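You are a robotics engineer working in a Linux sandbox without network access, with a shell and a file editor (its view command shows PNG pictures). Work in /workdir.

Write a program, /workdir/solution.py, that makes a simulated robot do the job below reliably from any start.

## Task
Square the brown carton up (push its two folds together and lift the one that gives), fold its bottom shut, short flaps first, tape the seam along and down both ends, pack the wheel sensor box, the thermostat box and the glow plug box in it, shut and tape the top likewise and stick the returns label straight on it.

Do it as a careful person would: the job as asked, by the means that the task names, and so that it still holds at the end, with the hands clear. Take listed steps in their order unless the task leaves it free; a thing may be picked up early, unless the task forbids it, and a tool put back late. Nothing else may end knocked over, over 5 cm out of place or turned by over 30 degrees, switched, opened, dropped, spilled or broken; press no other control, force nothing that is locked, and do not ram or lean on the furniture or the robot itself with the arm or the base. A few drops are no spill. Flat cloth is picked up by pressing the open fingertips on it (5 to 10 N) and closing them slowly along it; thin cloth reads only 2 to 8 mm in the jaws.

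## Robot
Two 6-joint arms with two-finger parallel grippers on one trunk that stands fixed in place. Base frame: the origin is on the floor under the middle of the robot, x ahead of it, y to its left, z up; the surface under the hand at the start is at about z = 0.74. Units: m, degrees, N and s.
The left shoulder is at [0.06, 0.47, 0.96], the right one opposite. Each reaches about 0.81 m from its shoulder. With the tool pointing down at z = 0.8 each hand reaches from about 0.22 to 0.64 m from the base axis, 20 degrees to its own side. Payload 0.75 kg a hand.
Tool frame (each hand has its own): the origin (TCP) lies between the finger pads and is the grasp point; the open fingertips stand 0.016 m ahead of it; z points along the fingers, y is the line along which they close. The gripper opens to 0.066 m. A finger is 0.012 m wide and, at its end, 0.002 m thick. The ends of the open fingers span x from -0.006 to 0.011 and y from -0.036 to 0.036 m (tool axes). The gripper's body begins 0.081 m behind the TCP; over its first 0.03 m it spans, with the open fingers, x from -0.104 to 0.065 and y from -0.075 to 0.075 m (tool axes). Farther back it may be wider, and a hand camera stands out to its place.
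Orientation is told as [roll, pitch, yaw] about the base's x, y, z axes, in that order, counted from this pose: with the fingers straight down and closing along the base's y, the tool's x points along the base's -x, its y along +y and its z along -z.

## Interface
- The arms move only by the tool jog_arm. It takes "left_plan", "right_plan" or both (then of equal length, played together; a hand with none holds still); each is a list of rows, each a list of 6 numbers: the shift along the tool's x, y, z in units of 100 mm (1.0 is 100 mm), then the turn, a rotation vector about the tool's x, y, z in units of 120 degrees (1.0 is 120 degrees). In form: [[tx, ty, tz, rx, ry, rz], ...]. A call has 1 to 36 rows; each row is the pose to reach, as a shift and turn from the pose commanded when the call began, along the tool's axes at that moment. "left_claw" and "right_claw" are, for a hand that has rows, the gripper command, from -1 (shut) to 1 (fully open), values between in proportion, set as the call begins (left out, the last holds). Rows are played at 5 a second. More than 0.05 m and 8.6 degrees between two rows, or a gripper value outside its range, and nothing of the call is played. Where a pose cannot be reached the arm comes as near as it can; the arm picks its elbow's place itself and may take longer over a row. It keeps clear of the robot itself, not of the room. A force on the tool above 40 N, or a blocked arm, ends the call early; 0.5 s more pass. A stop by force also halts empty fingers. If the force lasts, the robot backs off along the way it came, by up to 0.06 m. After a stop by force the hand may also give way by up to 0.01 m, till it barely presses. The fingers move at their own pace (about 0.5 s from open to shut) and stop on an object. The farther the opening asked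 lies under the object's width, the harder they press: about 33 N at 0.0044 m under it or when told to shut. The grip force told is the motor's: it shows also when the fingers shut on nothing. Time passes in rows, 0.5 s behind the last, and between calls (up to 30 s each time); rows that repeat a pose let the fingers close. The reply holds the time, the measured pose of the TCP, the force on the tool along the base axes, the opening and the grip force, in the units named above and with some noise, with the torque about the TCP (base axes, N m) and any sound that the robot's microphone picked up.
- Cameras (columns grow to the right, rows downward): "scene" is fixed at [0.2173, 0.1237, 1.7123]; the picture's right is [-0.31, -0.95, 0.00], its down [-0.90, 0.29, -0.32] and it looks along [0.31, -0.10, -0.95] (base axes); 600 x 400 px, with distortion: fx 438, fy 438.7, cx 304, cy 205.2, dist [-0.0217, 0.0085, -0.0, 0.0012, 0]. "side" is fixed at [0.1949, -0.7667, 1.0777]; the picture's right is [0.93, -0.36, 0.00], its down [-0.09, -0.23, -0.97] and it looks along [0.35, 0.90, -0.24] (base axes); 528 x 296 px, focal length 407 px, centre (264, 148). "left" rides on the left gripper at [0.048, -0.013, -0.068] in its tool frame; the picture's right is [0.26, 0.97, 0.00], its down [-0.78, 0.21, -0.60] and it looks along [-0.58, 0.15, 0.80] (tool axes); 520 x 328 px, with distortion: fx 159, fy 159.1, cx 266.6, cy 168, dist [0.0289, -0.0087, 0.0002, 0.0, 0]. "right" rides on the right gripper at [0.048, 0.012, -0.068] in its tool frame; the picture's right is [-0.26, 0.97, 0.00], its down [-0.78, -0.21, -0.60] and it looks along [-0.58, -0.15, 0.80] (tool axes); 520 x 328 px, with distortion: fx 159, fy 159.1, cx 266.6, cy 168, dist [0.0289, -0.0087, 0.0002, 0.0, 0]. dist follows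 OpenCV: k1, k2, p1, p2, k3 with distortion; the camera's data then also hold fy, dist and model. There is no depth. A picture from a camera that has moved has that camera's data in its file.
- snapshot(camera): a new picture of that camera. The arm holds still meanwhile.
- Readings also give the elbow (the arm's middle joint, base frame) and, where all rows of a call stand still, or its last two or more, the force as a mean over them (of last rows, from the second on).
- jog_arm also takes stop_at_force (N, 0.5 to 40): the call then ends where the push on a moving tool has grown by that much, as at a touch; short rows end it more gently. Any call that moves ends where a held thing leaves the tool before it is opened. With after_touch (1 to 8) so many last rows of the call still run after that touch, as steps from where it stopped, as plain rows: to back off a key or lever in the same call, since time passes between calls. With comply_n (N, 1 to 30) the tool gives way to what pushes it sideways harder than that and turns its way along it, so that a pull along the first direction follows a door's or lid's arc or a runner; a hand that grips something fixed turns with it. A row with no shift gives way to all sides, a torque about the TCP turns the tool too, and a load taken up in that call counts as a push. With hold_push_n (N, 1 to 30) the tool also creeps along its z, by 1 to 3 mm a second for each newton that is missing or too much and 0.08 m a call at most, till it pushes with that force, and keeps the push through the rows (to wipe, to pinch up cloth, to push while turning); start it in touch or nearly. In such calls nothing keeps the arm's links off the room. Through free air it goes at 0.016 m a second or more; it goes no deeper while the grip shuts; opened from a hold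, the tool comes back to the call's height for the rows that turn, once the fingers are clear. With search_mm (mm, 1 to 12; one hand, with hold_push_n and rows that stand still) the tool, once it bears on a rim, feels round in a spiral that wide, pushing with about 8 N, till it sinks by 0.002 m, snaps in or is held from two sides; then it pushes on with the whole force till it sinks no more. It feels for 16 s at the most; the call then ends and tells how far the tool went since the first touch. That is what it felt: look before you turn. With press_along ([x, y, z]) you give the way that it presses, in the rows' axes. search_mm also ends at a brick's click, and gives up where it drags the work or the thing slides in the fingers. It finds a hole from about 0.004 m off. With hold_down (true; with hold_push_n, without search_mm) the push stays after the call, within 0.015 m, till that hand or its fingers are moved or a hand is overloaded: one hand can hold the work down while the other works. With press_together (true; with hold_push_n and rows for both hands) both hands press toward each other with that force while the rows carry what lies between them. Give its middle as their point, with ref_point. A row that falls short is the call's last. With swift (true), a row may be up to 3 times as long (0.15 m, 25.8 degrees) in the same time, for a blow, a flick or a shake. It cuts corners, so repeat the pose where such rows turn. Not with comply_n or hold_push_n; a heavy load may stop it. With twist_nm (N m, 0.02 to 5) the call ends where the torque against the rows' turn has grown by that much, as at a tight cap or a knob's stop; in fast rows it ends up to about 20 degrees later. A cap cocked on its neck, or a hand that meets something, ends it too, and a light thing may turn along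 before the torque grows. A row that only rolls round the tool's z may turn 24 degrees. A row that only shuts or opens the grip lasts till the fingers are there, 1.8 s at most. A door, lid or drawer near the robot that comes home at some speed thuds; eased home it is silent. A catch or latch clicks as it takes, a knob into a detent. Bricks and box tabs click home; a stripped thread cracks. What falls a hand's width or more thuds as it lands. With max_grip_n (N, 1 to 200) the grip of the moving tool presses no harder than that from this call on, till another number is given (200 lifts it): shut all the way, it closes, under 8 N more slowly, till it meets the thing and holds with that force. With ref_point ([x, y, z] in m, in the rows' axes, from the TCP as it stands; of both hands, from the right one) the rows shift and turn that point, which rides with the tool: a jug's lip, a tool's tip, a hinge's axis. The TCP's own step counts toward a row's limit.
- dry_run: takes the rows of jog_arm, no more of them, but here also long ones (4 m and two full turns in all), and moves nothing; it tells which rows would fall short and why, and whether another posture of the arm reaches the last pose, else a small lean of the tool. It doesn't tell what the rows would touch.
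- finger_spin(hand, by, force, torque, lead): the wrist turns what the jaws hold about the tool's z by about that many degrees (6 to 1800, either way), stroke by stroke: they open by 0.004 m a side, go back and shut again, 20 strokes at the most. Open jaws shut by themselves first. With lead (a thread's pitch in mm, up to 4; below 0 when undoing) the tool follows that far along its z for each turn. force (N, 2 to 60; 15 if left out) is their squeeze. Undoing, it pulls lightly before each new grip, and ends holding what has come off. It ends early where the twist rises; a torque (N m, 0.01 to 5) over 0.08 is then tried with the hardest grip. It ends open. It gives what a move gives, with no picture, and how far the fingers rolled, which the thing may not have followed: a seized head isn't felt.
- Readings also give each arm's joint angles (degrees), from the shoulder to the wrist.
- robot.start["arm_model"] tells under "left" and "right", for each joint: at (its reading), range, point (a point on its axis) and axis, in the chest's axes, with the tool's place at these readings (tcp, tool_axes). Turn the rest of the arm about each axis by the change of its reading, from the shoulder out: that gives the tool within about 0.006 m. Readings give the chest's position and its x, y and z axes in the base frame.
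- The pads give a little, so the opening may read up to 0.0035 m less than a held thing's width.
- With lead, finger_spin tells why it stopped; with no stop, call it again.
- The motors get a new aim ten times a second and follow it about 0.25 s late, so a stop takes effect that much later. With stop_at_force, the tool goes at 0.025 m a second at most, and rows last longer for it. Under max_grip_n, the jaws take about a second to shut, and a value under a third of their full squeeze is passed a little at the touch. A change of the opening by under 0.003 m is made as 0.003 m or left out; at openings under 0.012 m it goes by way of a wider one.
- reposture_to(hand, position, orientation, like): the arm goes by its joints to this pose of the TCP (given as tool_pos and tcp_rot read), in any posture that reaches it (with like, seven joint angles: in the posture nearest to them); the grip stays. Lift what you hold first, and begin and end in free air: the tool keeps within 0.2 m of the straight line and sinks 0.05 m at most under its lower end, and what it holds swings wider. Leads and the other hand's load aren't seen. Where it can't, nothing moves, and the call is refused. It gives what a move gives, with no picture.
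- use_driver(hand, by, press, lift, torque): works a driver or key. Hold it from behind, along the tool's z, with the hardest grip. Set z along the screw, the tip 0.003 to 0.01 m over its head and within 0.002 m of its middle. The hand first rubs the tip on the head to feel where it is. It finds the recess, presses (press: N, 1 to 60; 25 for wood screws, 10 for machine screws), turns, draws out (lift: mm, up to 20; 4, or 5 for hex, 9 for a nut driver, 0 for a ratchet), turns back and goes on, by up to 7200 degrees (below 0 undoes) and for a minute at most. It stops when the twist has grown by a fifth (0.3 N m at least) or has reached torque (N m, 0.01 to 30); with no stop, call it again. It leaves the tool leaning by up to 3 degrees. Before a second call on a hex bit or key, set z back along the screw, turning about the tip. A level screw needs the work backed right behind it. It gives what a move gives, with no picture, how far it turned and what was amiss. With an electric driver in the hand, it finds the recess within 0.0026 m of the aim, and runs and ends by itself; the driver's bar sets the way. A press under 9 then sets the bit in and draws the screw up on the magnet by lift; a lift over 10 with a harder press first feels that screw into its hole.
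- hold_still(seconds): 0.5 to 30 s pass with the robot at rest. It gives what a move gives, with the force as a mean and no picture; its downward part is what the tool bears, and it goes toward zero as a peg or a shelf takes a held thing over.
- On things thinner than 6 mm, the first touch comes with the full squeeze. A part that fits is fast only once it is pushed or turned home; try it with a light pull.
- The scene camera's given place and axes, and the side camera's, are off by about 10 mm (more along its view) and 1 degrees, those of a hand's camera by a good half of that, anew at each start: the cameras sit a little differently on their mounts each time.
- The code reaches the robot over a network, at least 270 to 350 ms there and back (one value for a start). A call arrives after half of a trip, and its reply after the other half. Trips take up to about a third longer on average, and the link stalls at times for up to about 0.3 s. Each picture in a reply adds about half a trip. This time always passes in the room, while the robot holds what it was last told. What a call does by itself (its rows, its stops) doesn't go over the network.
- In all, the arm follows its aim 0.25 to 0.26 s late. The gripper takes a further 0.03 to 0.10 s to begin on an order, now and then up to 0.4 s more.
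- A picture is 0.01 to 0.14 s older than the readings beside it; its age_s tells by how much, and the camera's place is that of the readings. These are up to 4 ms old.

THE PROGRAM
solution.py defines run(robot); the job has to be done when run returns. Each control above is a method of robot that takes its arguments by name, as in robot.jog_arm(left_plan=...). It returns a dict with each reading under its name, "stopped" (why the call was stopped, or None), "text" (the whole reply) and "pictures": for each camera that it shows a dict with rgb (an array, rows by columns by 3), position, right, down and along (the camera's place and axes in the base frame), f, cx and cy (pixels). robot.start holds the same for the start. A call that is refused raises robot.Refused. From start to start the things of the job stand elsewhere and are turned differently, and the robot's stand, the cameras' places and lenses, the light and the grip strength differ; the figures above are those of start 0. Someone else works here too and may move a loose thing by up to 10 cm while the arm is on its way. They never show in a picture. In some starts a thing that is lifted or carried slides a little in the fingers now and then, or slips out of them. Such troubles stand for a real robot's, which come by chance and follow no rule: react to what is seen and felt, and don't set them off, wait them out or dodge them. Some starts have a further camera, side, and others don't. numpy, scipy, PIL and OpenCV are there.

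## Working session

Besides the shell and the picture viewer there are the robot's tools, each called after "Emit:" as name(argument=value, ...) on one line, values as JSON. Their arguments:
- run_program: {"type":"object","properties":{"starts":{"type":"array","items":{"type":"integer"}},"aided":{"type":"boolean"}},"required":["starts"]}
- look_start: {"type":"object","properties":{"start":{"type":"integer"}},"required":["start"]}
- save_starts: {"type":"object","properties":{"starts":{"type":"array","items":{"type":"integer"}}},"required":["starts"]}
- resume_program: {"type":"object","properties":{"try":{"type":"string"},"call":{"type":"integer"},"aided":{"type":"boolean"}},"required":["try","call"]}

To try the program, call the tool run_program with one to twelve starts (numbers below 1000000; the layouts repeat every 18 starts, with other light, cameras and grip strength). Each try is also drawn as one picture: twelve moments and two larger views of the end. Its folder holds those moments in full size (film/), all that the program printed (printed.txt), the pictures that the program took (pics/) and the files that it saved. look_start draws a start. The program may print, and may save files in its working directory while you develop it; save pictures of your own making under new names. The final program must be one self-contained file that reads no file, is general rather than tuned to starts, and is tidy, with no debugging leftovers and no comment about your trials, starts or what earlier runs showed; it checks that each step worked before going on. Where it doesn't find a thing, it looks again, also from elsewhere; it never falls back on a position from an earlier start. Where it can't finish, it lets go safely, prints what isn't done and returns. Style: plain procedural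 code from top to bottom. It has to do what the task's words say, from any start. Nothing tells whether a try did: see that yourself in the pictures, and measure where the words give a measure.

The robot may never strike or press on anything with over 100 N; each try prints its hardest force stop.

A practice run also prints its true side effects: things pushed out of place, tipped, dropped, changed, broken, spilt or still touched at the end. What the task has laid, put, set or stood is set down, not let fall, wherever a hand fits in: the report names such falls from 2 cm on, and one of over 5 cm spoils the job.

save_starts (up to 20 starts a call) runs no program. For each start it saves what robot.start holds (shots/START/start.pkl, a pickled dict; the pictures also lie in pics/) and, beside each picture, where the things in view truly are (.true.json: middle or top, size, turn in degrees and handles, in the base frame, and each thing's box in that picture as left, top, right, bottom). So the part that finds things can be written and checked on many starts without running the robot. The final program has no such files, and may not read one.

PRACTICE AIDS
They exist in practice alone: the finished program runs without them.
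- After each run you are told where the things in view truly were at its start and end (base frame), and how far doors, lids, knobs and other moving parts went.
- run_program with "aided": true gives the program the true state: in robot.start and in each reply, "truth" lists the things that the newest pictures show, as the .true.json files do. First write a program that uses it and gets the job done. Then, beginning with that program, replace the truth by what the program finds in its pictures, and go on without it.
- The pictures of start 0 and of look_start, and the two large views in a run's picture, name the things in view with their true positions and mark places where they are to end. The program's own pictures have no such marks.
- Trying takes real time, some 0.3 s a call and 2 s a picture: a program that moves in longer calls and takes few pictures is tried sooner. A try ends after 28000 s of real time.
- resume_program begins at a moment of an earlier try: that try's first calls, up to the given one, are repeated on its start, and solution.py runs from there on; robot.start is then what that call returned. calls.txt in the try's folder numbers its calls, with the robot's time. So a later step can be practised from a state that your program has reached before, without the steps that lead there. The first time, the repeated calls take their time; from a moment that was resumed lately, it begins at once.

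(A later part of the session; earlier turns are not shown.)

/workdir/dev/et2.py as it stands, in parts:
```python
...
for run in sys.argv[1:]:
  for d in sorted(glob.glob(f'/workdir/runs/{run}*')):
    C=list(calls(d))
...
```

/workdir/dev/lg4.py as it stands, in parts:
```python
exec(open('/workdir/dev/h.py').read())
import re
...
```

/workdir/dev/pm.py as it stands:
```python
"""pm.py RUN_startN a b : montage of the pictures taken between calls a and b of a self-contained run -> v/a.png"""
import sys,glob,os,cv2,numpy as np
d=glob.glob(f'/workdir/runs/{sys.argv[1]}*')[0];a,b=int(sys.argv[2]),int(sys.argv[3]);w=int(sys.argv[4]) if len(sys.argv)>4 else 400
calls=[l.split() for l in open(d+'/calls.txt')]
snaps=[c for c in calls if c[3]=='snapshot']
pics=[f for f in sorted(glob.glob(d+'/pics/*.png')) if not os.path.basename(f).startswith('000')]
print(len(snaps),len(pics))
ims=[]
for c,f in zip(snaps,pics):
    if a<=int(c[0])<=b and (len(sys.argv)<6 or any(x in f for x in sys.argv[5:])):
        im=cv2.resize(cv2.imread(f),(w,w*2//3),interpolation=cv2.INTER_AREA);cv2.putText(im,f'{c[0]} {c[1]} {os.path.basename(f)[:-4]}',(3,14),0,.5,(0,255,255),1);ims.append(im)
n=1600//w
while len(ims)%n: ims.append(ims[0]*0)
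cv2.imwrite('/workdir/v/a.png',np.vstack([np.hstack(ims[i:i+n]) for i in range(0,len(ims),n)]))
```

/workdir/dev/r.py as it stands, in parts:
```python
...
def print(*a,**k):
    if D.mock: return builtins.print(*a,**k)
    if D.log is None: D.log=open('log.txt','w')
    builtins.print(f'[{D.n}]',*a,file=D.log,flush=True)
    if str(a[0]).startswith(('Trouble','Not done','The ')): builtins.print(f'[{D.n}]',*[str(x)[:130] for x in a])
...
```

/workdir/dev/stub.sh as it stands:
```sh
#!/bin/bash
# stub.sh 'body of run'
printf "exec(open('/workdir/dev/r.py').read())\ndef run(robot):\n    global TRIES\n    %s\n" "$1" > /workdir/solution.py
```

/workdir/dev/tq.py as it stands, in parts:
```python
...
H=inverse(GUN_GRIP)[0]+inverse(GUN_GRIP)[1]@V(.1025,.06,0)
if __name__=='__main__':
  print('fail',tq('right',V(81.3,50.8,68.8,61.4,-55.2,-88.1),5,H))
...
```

```bash
cd /workdir && ls runs | grep '^140' && for d in runs/140_*; do echo "== $d"; cat $d/printed.txt | cut -c1-200 | tail -12; wc -l $d/calls.txt; done; ls runs/140_start520*; head -5 runs/140_start520*/calls.txt | cut -c1-250
```

```text
140_start509
140_start512
140_start513
140_start514
140_start515
140_start516
140_start517
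140_start518
140_start519
140_start520
140_start521
140_start522
== runs/140_start509
The carton is packed, taped and labelled.
518 runs/140_start509/calls.txt
== runs/140_start512
Trouble while shutting and taping the top: the tape does not lie all along the seam and down both ends.
The carton is packed, taped and labelled.
576 runs/140_start512/calls.txt
== runs/140_start513
The carton is packed, taped and labelled.
499 runs/140_start513/calls.txt
== runs/140_start514
Trouble while packing the thermostat box: stopped in row 4 (left hand): the held thing left the tool; the commanded pose is now the measured one.
The carton is packed, taped and labelled.
514 runs/140_start514/calls.txt
== runs/140_start515
The carton is packed, taped and labelled.
524 runs/140_start515/calls.txt
== runs/140_start516
The carton is packed, taped and labelled.
515 runs/140_start516/calls.txt
== runs/140_start517
The carton is packed, taped and labelled.
495 runs/140_start517/calls.txt
== runs/140_start518
Trouble while shutting and taping the top: the tape does not lie all along the seam and down both ends.
Trouble while shutting and taping the top: stopped in row 8 (right hand): the held thing left the tool; the commanded pose is now the measured one.
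The carton is packed, taped and labelled.
636 runs/140_start518/calls.txt
== runs/140_start519
The carton is packed, taped and labelled.
507 runs/140_start519/calls.txt
== runs/140_start520
Trouble while shutting and taping the bottom: the tape does not lie all along the seam and down both ends.
Trouble while shutting and taping the bottom: the tape does not lie all along the seam and down both ends.
Trouble while shutting and taping the bottom: the tape does not lie all along the seam and down both ends.
Trouble while shutting and taping the bottom: the tape does not lie all along the seam and down both ends.
The carton is packed, taped and labelled.
884 runs/140_start520/calls.txt
== runs/140_start521
The carton is packed, taped and labelled.
496 runs/140_start521/calls.txt
== runs/140_start522
Trouble while finding the things: the cameras do not agree on where the things are.
The carton is packed, taped and labelled.
554 runs/140_start522/calls.txt
calls.txt
film
film.png
pics
printed.txt
solution.py
1 3.1 s jog_arm
2 7.6 s jog_arm
3 7.9 s snapshot
4 22.0 s jog_arm
5 22.4 s snapshot
```

```bash
cd /workdir && cat src/8_job.py
```

```text
# ---------------------------------------------------------------- the job

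def turned_states(*pitches):
    state = things["carton"].state
    return [on_bench("carton", [*state[:PITCH], pitch, *state[YAW:]]) for pitch in pitches]


def stand_bottom_up():
    seek("carton", turned_states(90, 180))
    stand_up(180)


def turn_over():
    seek("carton", turned_states(180, 270, 360))
    if things["carton"].state[PITCH] == 180:
        lay_down()
    stand_up(360)


def clear_away():
    for hand in SIDE:
        rest(hand)


TRIES = 7
STEPS = [("finding the things", survey),
         ("squaring the carton", square_up),
         ("standing it bottom up", stand_bottom_up),
         ("folding the bottom's short flaps", fold_short_flaps),
         ("shutting and taping the bottom", seal),
         ("turning the carton over", turn_over),
         *[(f"packing the {name}", partial(pack, name)) for name in BOXES],
         ("centring the boxes", centre_boxes),
         ("folding the top's short flaps", fold_short_flaps),
         ("shutting and taping the top", seal),
         ("sticking the label on", stick_label),
         ("taking the hands clear", clear_away)]


def back_off():
    """After trouble, note what the hands have lost, take the empty ones away and put the gun back."""
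    call("hold_still", seconds=2)
    for name, held in things.items():
        if held.holder and name != "label" and opening(held.holder) < 0.01:
            unhold(name)
            held.state[2:YAW] = AREAS[name][0][2:YAW]
    for hand in SIDE:
        if not len(arm[hand].held):
            withdraw(hand)
    if "gun" in things and things["gun"].holder:
        put_gun_back()


def put_back(name):
    """Set a held box or the label down where it was taken."""
    hand = things[name].holder
    pose = compose(things[name].home, inverse(pose_of(things[name].state)))
    ways = [[shifted(pose, vec(-nearer, 0, height)) for height in (0.06, 0)] for nearer in (0, 0.02, 0.04)]
    way = roomiest(hand, ways, None, ["feeder"])
    begin_way(hand, way, None, ["feeder"])
    move({hand: way}, step=0.008)
    unhold(name)
    set_jaws([hand], opening(hand) + 0.016)
    move({hand: way[0]}, free=True)


def attempt(title, action):
    """Do something, and tell whether it worked."""
    try:
        action()
    except (Trouble, link.robot.Refused) as trouble:
        print(f"Trouble while {title}: {trouble}.")
        return False
    return True


def work_through(steps):
    for index, (title, step) in enumerate(steps):
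        for job.failures in range(TRIES):
            if attempt(title, step):
                break
            if not attempt("backing off", back_off):
                attempt("backing off", back_off)
        else:
            for name in [name for name in things if things[name].holder]:
                attempt(f"putting the {name} back", put_gun_back if name == "gun" else partial(put_back, name))
            attempt("taking the hands clear", clear_away)
            print("Not done:", ", ".join(title for title, _ in steps[index:]))
            return
    print("The carton is packed, taped and labelled.")


def run(robot):
    link.robot = robot
    link.now.update(robot.start)
    for hand in SIDE:
        settle(hand)
    work_through(STEPS)
```

```bash
cd /workdir && python3 - <<'E'
import glob,os
d='runs/140_start520'
calls=[l.split() for l in open(d+'/calls.txt')]
snaps=[c for c in calls if c[3]=='snapshot']
pics=[f for f in sorted(glob.glob(d+'/pics/*.png')) if not os.path.basename(f).startswith('000')]
print(' '.join(f"{c[0]}{os.path.basename(f).split('_')[1][:2]}" for c,f in zip(snaps,pics)))
print([ (c[0],c[1]) for c in calls if c[3]=='hold_still'])
E
```

```text
3sc 5le 7le 9le 13le 17le 19le 21le 24le 26le 29ri 31ri 33ri 37ri 41ri 43ri 45ri 48ri 50ri 52sc 57sc 58le 59ri 61sc 66sc 67le 68ri 80sc 81le 82ri 83sc 89sc 90le 91ri 98sc 99le 100ri 105sc 106le 107ri 114sc 115le 116ri 117sc 122sc 123le 124ri 128sc 129le 130ri 135sc 136le 137ri 141sc 142le 143ri 146sc 147ri 155sc 156le 157ri 158sc 159le 163ri 164sc 165le 172ri 173sc 192sc 193ri 198sc 199le 200ri 205sc 206sc 207sc 210sc 211le 212ri 215sc 216le 217ri 219sc 220le 221ri 228sc 229le 230ri 234sc 235le 236ri 241sc 242ri 250sc 251le 252ri 253sc 254le 258ri 259sc 260le 267ri 268sc 288sc 289ri 294sc 295le 296ri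 301sc 302sc 303sc 306sc 307le 308ri 311sc 312le 313ri 315sc 316le 317ri 324sc 325le 326ri 330sc 331le 332ri 337sc 338ri 346sc 347le 348ri 349sc 350le 354ri 355sc 356le 363ri 364sc 384sc 385ri 390sc 391le 392ri 397sc 398sc 399sc 402sc 403le 404ri 407sc 408le 409ri 411sc 412le 413ri 420sc 421le 422ri 426sc 427le 428ri 433sc 434ri 442sc 443le 444ri 445sc 446le 450ri 451sc 452le 459ri 460sc 480sc 481ri 486sc 487le 488ri 493sc 494sc 495sc 498sc 499le 500ri 503sc 504le 505ri 507sc 508le 509ri 516sc 517le 518ri 522sc 523le 524ri 529sc 530ri 538sc 539le 540ri 541sc 542le 546ri 547sc 548le 555ri 556sc 574sc 575ri 580sc 581le 582ri 583sc 587sc 588le 589ri 591sc 592le 593ri 600sc 601le 602ri 606sc 614sc 615le 616ri 623sc 624le 625ri 630sc 631le 632ri 639sc 640le 641ri 642sc 644sc 647sc 648le 653sc 654le 655le 662sc 663le 664sc 665sc 669sc 670le 677sc 678le 679le 685sc 686le 687sc 688sc 690sc 691le 700sc 701le 710sc 711le 715sc 716le 721sc 722le 723le 730sc 731le 732sc 737sc 738le 739ri 746sc 747le 748ri 753sc 754le 755sc 760sc 761le 762ri 766sc 767le 768ri 775sc 776le 777ri 781sc 782le 783ri 788sc 789ri 797sc 798le 799ri 800sc 801le 805ri 806sc 807le 814ri 815sc 833sc 834ri 839sc 840le 841ri 844sc 845sc 848sc 849ri 859sc 860ri 861le 874sc 875le 880sc 881le 882sc 883le
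[('76', '216.4'), ('79', '227.8'), ('126', '365.9'), ('201', '541.3'), ('297', '773.4'), ('393', '1003.3'), ('489', '1228.8'), ('764', '1953.0')]
```

View /workdir/runs/140_start520/film.png

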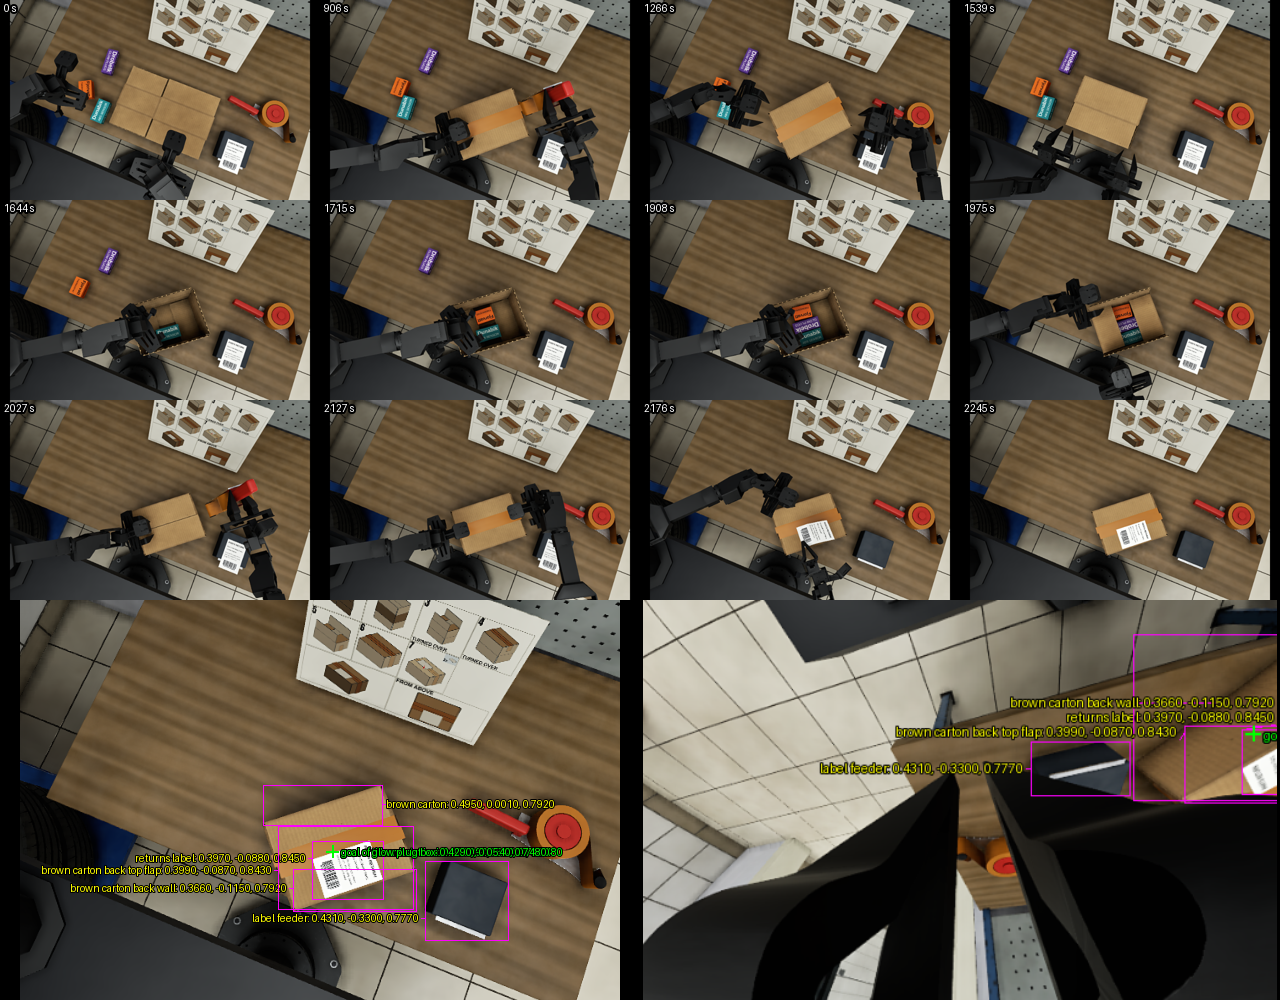

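```bash
cd /workdir && cat > dev/pk.py <<'E'
"""pk.py RUN_startN width crop(x0,y0,x1,y1|-) calls... : montage of given snapshots"""
import sys,glob,os,cv2,numpy as np
def snaps(run):
    d=glob.glob(f'/workdir/runs/{run}*')[0]
    calls=[l.split() for l in open(d+'/calls.txt')]
    s=[c for c in calls if c[3]=='snapshot']
    pics=[f for f in sorted(glob.glob(d+'/pics/*.png')) if not os.path.basename(f).startswith('000')]
    return {int(c[0]):f for c,f in zip(s,pics)},calls
if __name__=='__main__':
    S,_=snaps(sys.argv[1]);w=int(sys.argv[2]);ims=[]
    for n in map(int,sys.argv[4:]):
        im=cv2.imread(S[n])
        if sys.argv[3]!='-':
            x0,y0,x1,y1=map(int,sys.argv[3].split(','));im=im[y0:y1,x0:x1]
        im=cv2.resize(im,(w,w*2//3),interpolation=cv2.INTER_CUBIC);cv2.putText(im,f'{n} {os.path.basename(S[n])[:-4]}',(3,14),0,.5,(0,255,255),1);ims.append(im)
    n=1600//w
    while len(ims)%n: ims.append(ims[0]*0)
    cv2.imwrite('/workdir/v/a.png',np.vstack([np.hstack(ims[i:i+n]) for i in range(0,len(ims),n)]))
E
python3 dev/pk.py 140_start520 400 - 199 200 295 296 391 392 487 488 581 582 840 841
```

```text
(no output)
```

View /workdir/v/a.png

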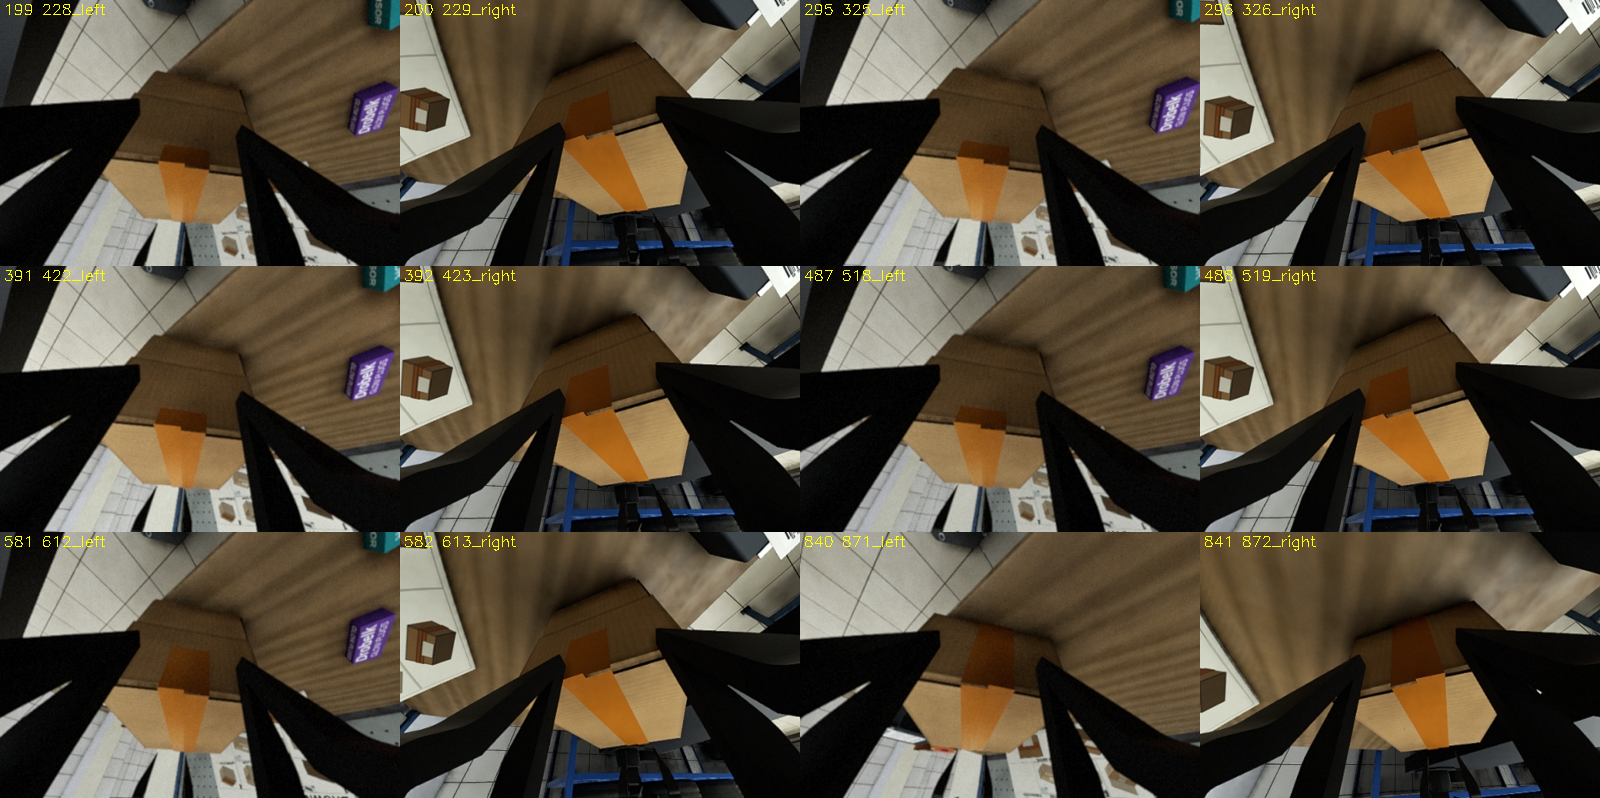

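```bash
cd /workdir && cat > dev/tc.py <<'E'
"""tc.py RUN starts... : the tape-check pictures of self-contained runs -> v/a.png"""
import sys,cv2,numpy as np,os
sys.path.insert(0,'/workdir/dev')
from pk import snaps
rows=[]
for s in sys.argv[2:]:
    S,calls=snaps(f'{sys.argv[1]}_start{s}')
    cam=lambda n:os.path.basename(S[n]).split('_')[1][:2] if n in S else None
    found=[]
    for n in sorted(S):
        # scene+right (gun laid back), then 3-6 moves, then scene, left, right
        if cam(n)=='sc' and cam(n+1)=='ri' and n+2 not in S and all(n-k not in S for k in range(1,10)):
            m=min(k for k in S if k>n+1)
            if cam(m)=='sc' and cam(m+1)=='le' and cam(m+2)=='ri': found.append(m)
    print(s,found)
    for m in found:
        for k in (1,2):
            im=cv2.imread(S[m+k])[50:290,110:410]
            im=np.clip((im/255.)**.75*255,0,255).astype(np.uint8)
            im=cv2.resize(im,(200,160),interpolation=cv2.INTER_AREA);cv2.putText(im,f'{s} {m+k}',(3,14),0,.5,(0,255,255),1);rows.append(im)
while len(rows)%8: rows.append(rows[0]*0)
cv2.imwrite('/workdir/v/a.png',np.vstack([np.hstack(rows[i:i+8]) for i in range(0,len(rows),8)]))
E
python3 dev/tc.py 140 509 512 513 514 515 516 517 518 519 521 522
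```

```text
509 [198, 473]
512 [201, 437, 531]
513 [197, 454]
514 [222, 469]
515 [222, 480]
516 [201, 470]
517 [222, 450]
518 [200, 489]
519 [221, 462]
521 [223, 452]
522 [250, 509]
```

View /workdir/v/a.png

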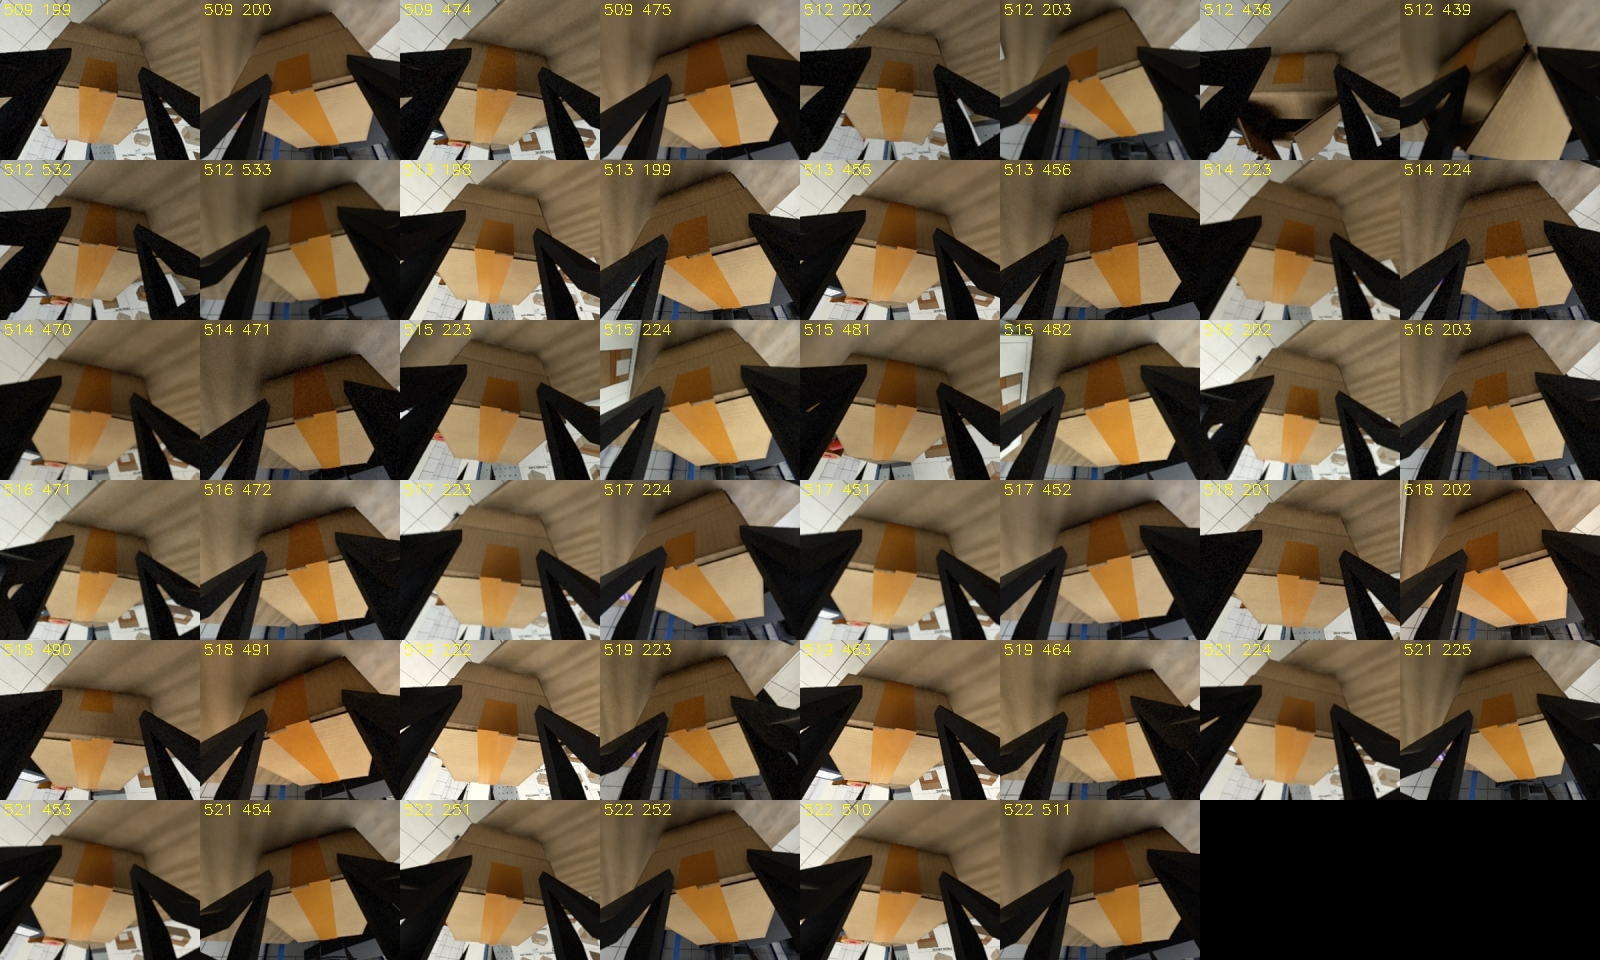

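```bash
cd /workdir && python3 dev/pm.py 140_start518 440 610 266 scene left | tail -1
```

```text
225 225
```

View /workdir/v/a.png

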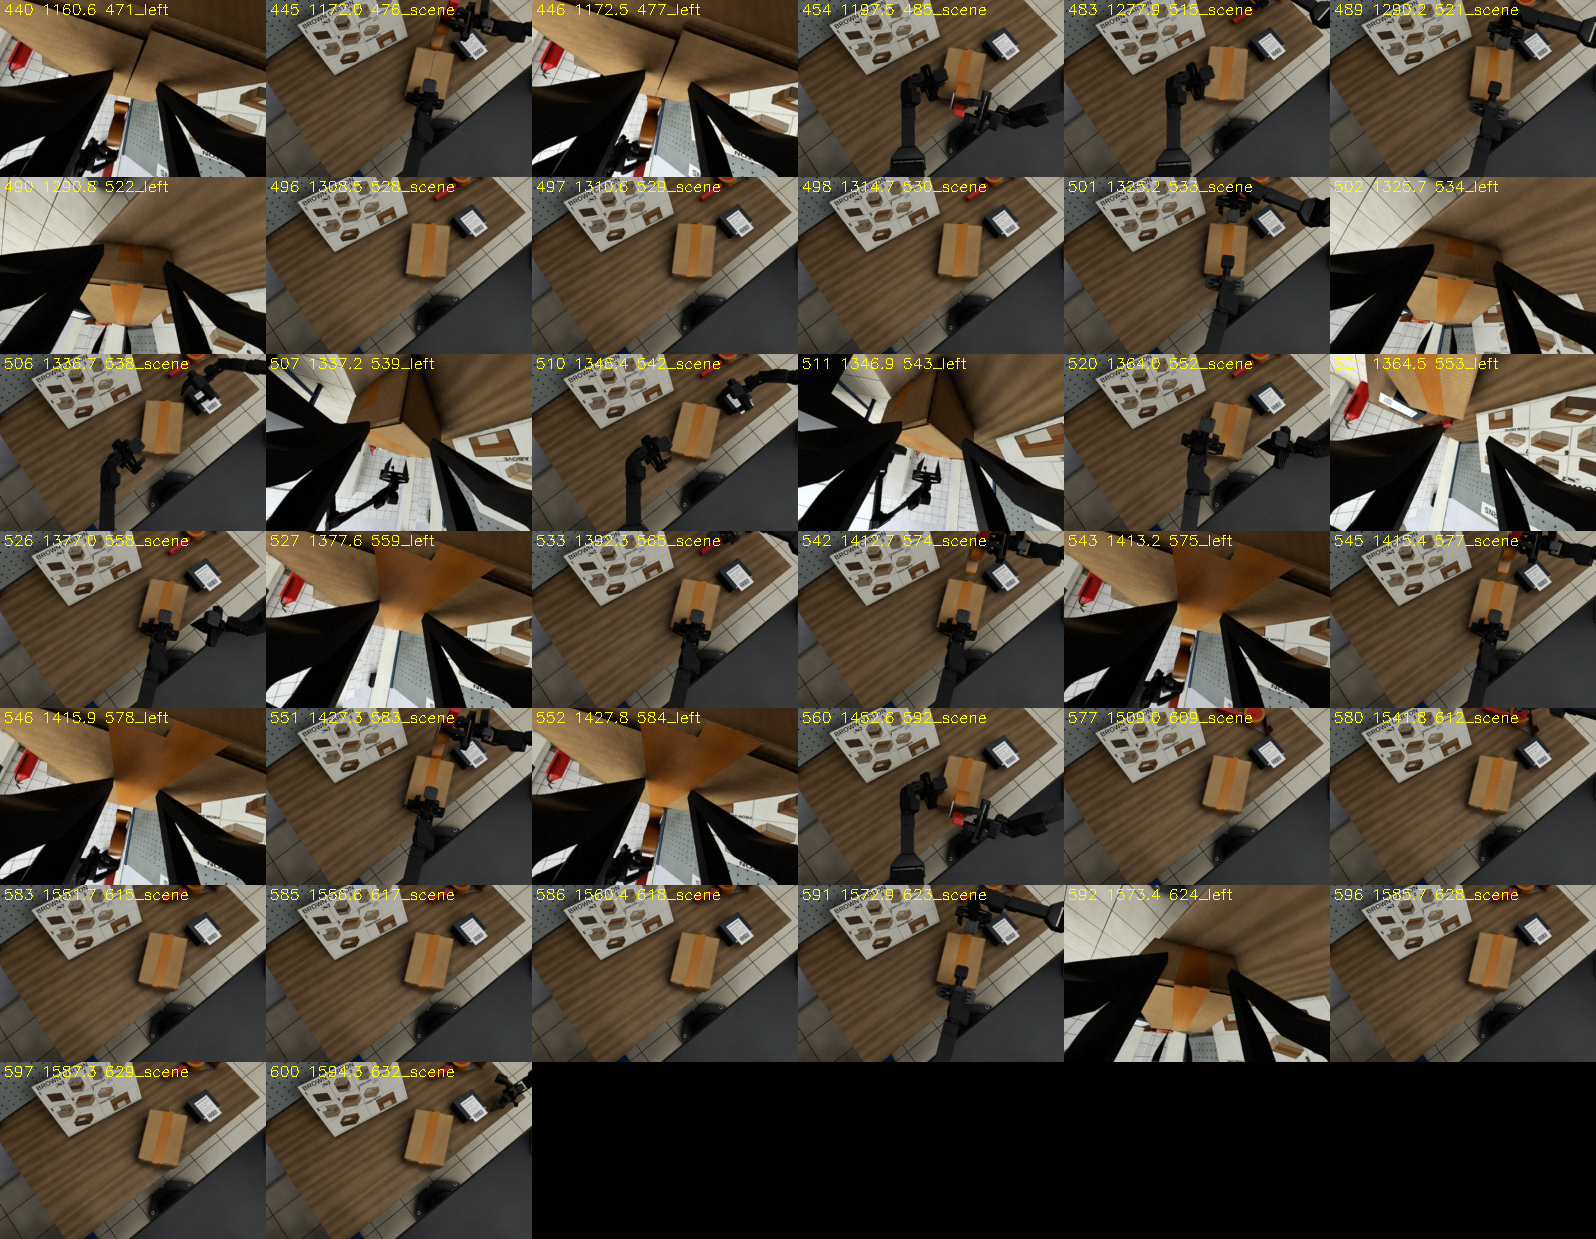

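```bash
cd /workdir && cat dev/r.py && cat dev/et.py && dev/stub.sh 'go(robot,tries=5)' && cat solution.py
```

```text
"""run harness: logs to log.txt, saves snapshots and checkpoints, compares estimates with the truth"""
exec(open('/workdir/dev/h.py').read())
import builtins
D.trace=();D.cams=('left','right');D.names=['carton'];D.log=None;D.save=True;D.step=0;D.tag=0
def print(*a,**k):
    if D.mock: return builtins.print(*a,**k)
    if D.log is None: D.log=open('log.txt','w')
    builtins.print(f'[{D.n}]',*a,file=D.log,flush=True)
    if str(a[0]).startswith(('Trouble','Not done','The ')): builtins.print(f'[{D.n}]',*[str(x)[:130] for x in a])
def note(r):
    for t in r.get('truth') or []: D.truth[t['name']]=t
    if 'truth' in r: D.seen=[t['name'] for t in r['truth']]
def stack(tb=None): return '>'.join(f'{f.name}:{f.lineno}' for f in (traceback.extract_tb(tb) if tb else traceback.extract_stack()) if '/src/' in f.filename and f.name not in('call','follow','move','attempt','work_through','run','snapshot','begin_way'))
class Proxy:
    def __getattr__(s,name):
        if name in('start','Refused'): return getattr(D.robot,name)
        def f(**k):
            r=getattr(D.robot,name)(**k);D.n+=1
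            if D.mock: return r
            if name=='snapshot':
                note(r);D.last=r.get('truth') or []
                if D.save:
                    c=k['camera'];p=r['pictures'][c];cv2.imwrite(f's{D.n:03d}_{c}.png',p['rgb'][:,:,::-1]);link.now.update(r)
                    pickle.dump(dict(dump(),pic={k:v for k,v in p.items() if k!='rgb'},truth=r.get('truth')),open(f's{D.n:03d}_{c}.pkl','wb'))
            else:
                extra=[l[:330] for l in r['text'].split('\n') if not l.startswith(('time_s','left_','right_','chest','left joints','right joints','stops so far'))]
                pickle.dump((D.n,name,stack(),k,{a:b for a,b in r.items() if a not in('pictures','truth')}),open('calls.pkl','ab'))
                print('  .',stack(),*[f"{h[0]}F={fmt(r[h+'_contact_force'],1)} o={r[h+'_opening']*1000:.1f}" for h in SIDE if h+'_plan' in k],*extra)
                if any(t in stack() for t in D.trace):
                    T=[];link.now.update(r)
                    for c in D.cams: s.snapshot(camera=c);T+=D.last
                    print('     true',*[error_of(n,T).split('|')[-1] for n in D.names],*[f'{h[0]}tip={fmt(actual(h)[0]+actual(h)[1][:,2]*.016)}' for h in SIDE])
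            return r
        return f
def error_of(name,truth):
    s=things[name].state
    if name=='carton':
        t=true_state(truth,s);return fs(s)+' | true '+fs(t)
    T={t['name']:t for t in truth};p,R=place(name)
    t=T.get({'label':'returns label','gun':'red tape gun'}.get(name,name))
    if name=='gun': p=p+R@GUNC
    return f"{fmt(p)} {heading(R[:,0]):.0f}"+(f" | true-est {fmt(V(*t['centre'])-p)} yaw {wrap(t['yaw']-heading(R[:,0]),90):.0f} tilt {t['tilt']}" if t else '')
GUNC=V(.1402,.05,0)
_snapshot,_locate,_attempt,_lih,_scan,_best=snapshot,locate,attempt,look_in_hand,scan_flaps,best_posture
def snapshot(camera,*a):
    v=_snapshot(camera,*a);v.truth=getattr(D,'last',[]);return v
def locate(views,name,*a):
    t=time.process_time();ok=_locate(views,name,*a)
    if ok or 'keep_track' not in stack(): print('look',name,''.join(v.camera[0] for v in views),f'{agreement(views,name):.2f}' if ok else 'FAIL',error_of(name,sum((v.truth for v in views),[])),f'{time.process_time()-t:.0f}s')
    return ok
def scan_flaps(views,flaps):
    _scan(views,flaps);print('scan',error_of('carton',sum((v.truth for v in views),[])))
def look_in_hand(name,*a):
    s=things[name].state.copy();_lih(name,*a);d=things[name].state-s;print('in hand',name,fmt(d[:3]),fmt(d[3:6],1),error_of(name,D.truth.values()).split('|')[-1])
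_share,_inside=tape_share,look_inside
def tape_share(views,a,b,facing):
    r=_share(views,a,b,facing);D.shares=getattr(D,'shares',[])[-2:]+[r]
    if facing[2] and len(views)>1: print('tape',D.shares)
    return r
def look_inside(names):
    _inside(names)
    if not D.mock:
        m,a=level_frame(true_state(D.truth.values(),things['carton'].state))
        print('inside',*[fmt(in_carton(n).mean(0)[:2])+'/'+(fmt((D.truth[n]['centre']-m)@a-Z*in_carton(n).mean(0)) if n in D.truth else '') for n in names],fmt(middle_gap()) if len(names)>1 else '')
def best_posture(hand,poses,*a,**k):
    r=_best(hand,poses,*a,**k)
    if r[1]<-.004 and sys._getframe(1).f_code.co_name=='begin_way': print('NO POSTURE',hand,r[1]);why(hand,poses)
    return r
def cp(name):
    if not D.mock: pickle.dump(dump(),open(f'cp_{name}.pkl','wb'));print(f'== cp {name} t={link.now["time_s"]:.0f}')
def attempt(title,action):
    titles=[t for t,_ in STEPS]
    if title in titles and D.step!=titles.index(title): D.step=titles.index(title);cp(D.step)
    def traced():
        try: action()
        except Trouble as e:
            print('raised at',stack(e.__traceback__))
            if not D.mock:
                T=[];cp(f't{D.n}')
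                for c in ['scene',*SIDE]+['side']*('side' in D.robot.start.get('pictures',{})): link.robot.snapshot(camera=c);T+=D.last
                if 'carton' in things: print('state',error_of('carton',T))
            raise
    return _attempt(title,traced)
def begin(robot,run=None,name=None):
    D.robot=robot;link.robot=Proxy()
    if run: restore(pickle.load(open(glob.glob(f'/workdir/runs/{run}*/cp_{name}.pkl')[0],'rb')))
    else:
        link.now.update(robot.start);note(robot.start)
        for h in SIDE: settle(h)
def go(robot,run=None,first=0,last=None,tries=4):
    global TRIES
    TRIES=tries;begin(robot,run,first);D.step=first
    work_through(STEPS[first:last])
    if last: cp(last)
def at(robot,f):
    """take up the state saved with a snapshot"""
    D.robot=robot;link.robot=Proxy();restore(pickle.load(open(glob.glob(f'/workdir/runs/{f}_*.pkl')[0],'rb')));D.truth={}
def retry(robot,run,name,first,last=None):
    """go on after a trouble"""
    begin(robot,run,name);D.step=first;attempt('backing off',back_off)
    for job.failures in (1,2,3):
        if attempt(*STEPS[first]): return work_through(STEPS[first+1:last or first+1])
        attempt('backing off',back_off)
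"""et.py RUNS : readings at the presses on both end walls"""
import sys,glob,pickle,numpy as np
def calls(d):
    f=open(d+'/calls.pkl','rb')
    try:
        while 1: yield pickle.load(f)
    except EOFError: pass
ax=np.array([np.cos(np.radians(38.5)),np.sin(np.radians(38.5)),0]);ay=np.array([-ax[1],ax[0],0])
for run in sys.argv[1:]:
  for d in sorted(glob.glob(f'/workdir/runs/{run}*')):
    out=''
    for n,name,st,k,r in calls(d):
        if 'start_tape' in st or 'end_tape' in st:
            h=''.join(l for l in r['text'].splitlines() if l.startswith('heard'))
            tag=('R' if 'rip' in h else '')+('S' if 'snap' in h else '')+('!' if r['stopped'] else '')
            if not out: out=f"{d[-3:]} [{n}] g={r['right_finger_force']:.0f}"
            if 'end_tape' in st and '||' not in out: out+=' ||'
            out+=f" {np.dot(r['right_moment'],ax):+.2f}/{r['right_opening']*1000:.1f}{tag}"
        elif 'put_gun_back' in st and out: print(out);out=''
exec(open('/workdir/dev/r.py').read())
def run(robot):
    global TRIES
    go(robot,tries=5)
```

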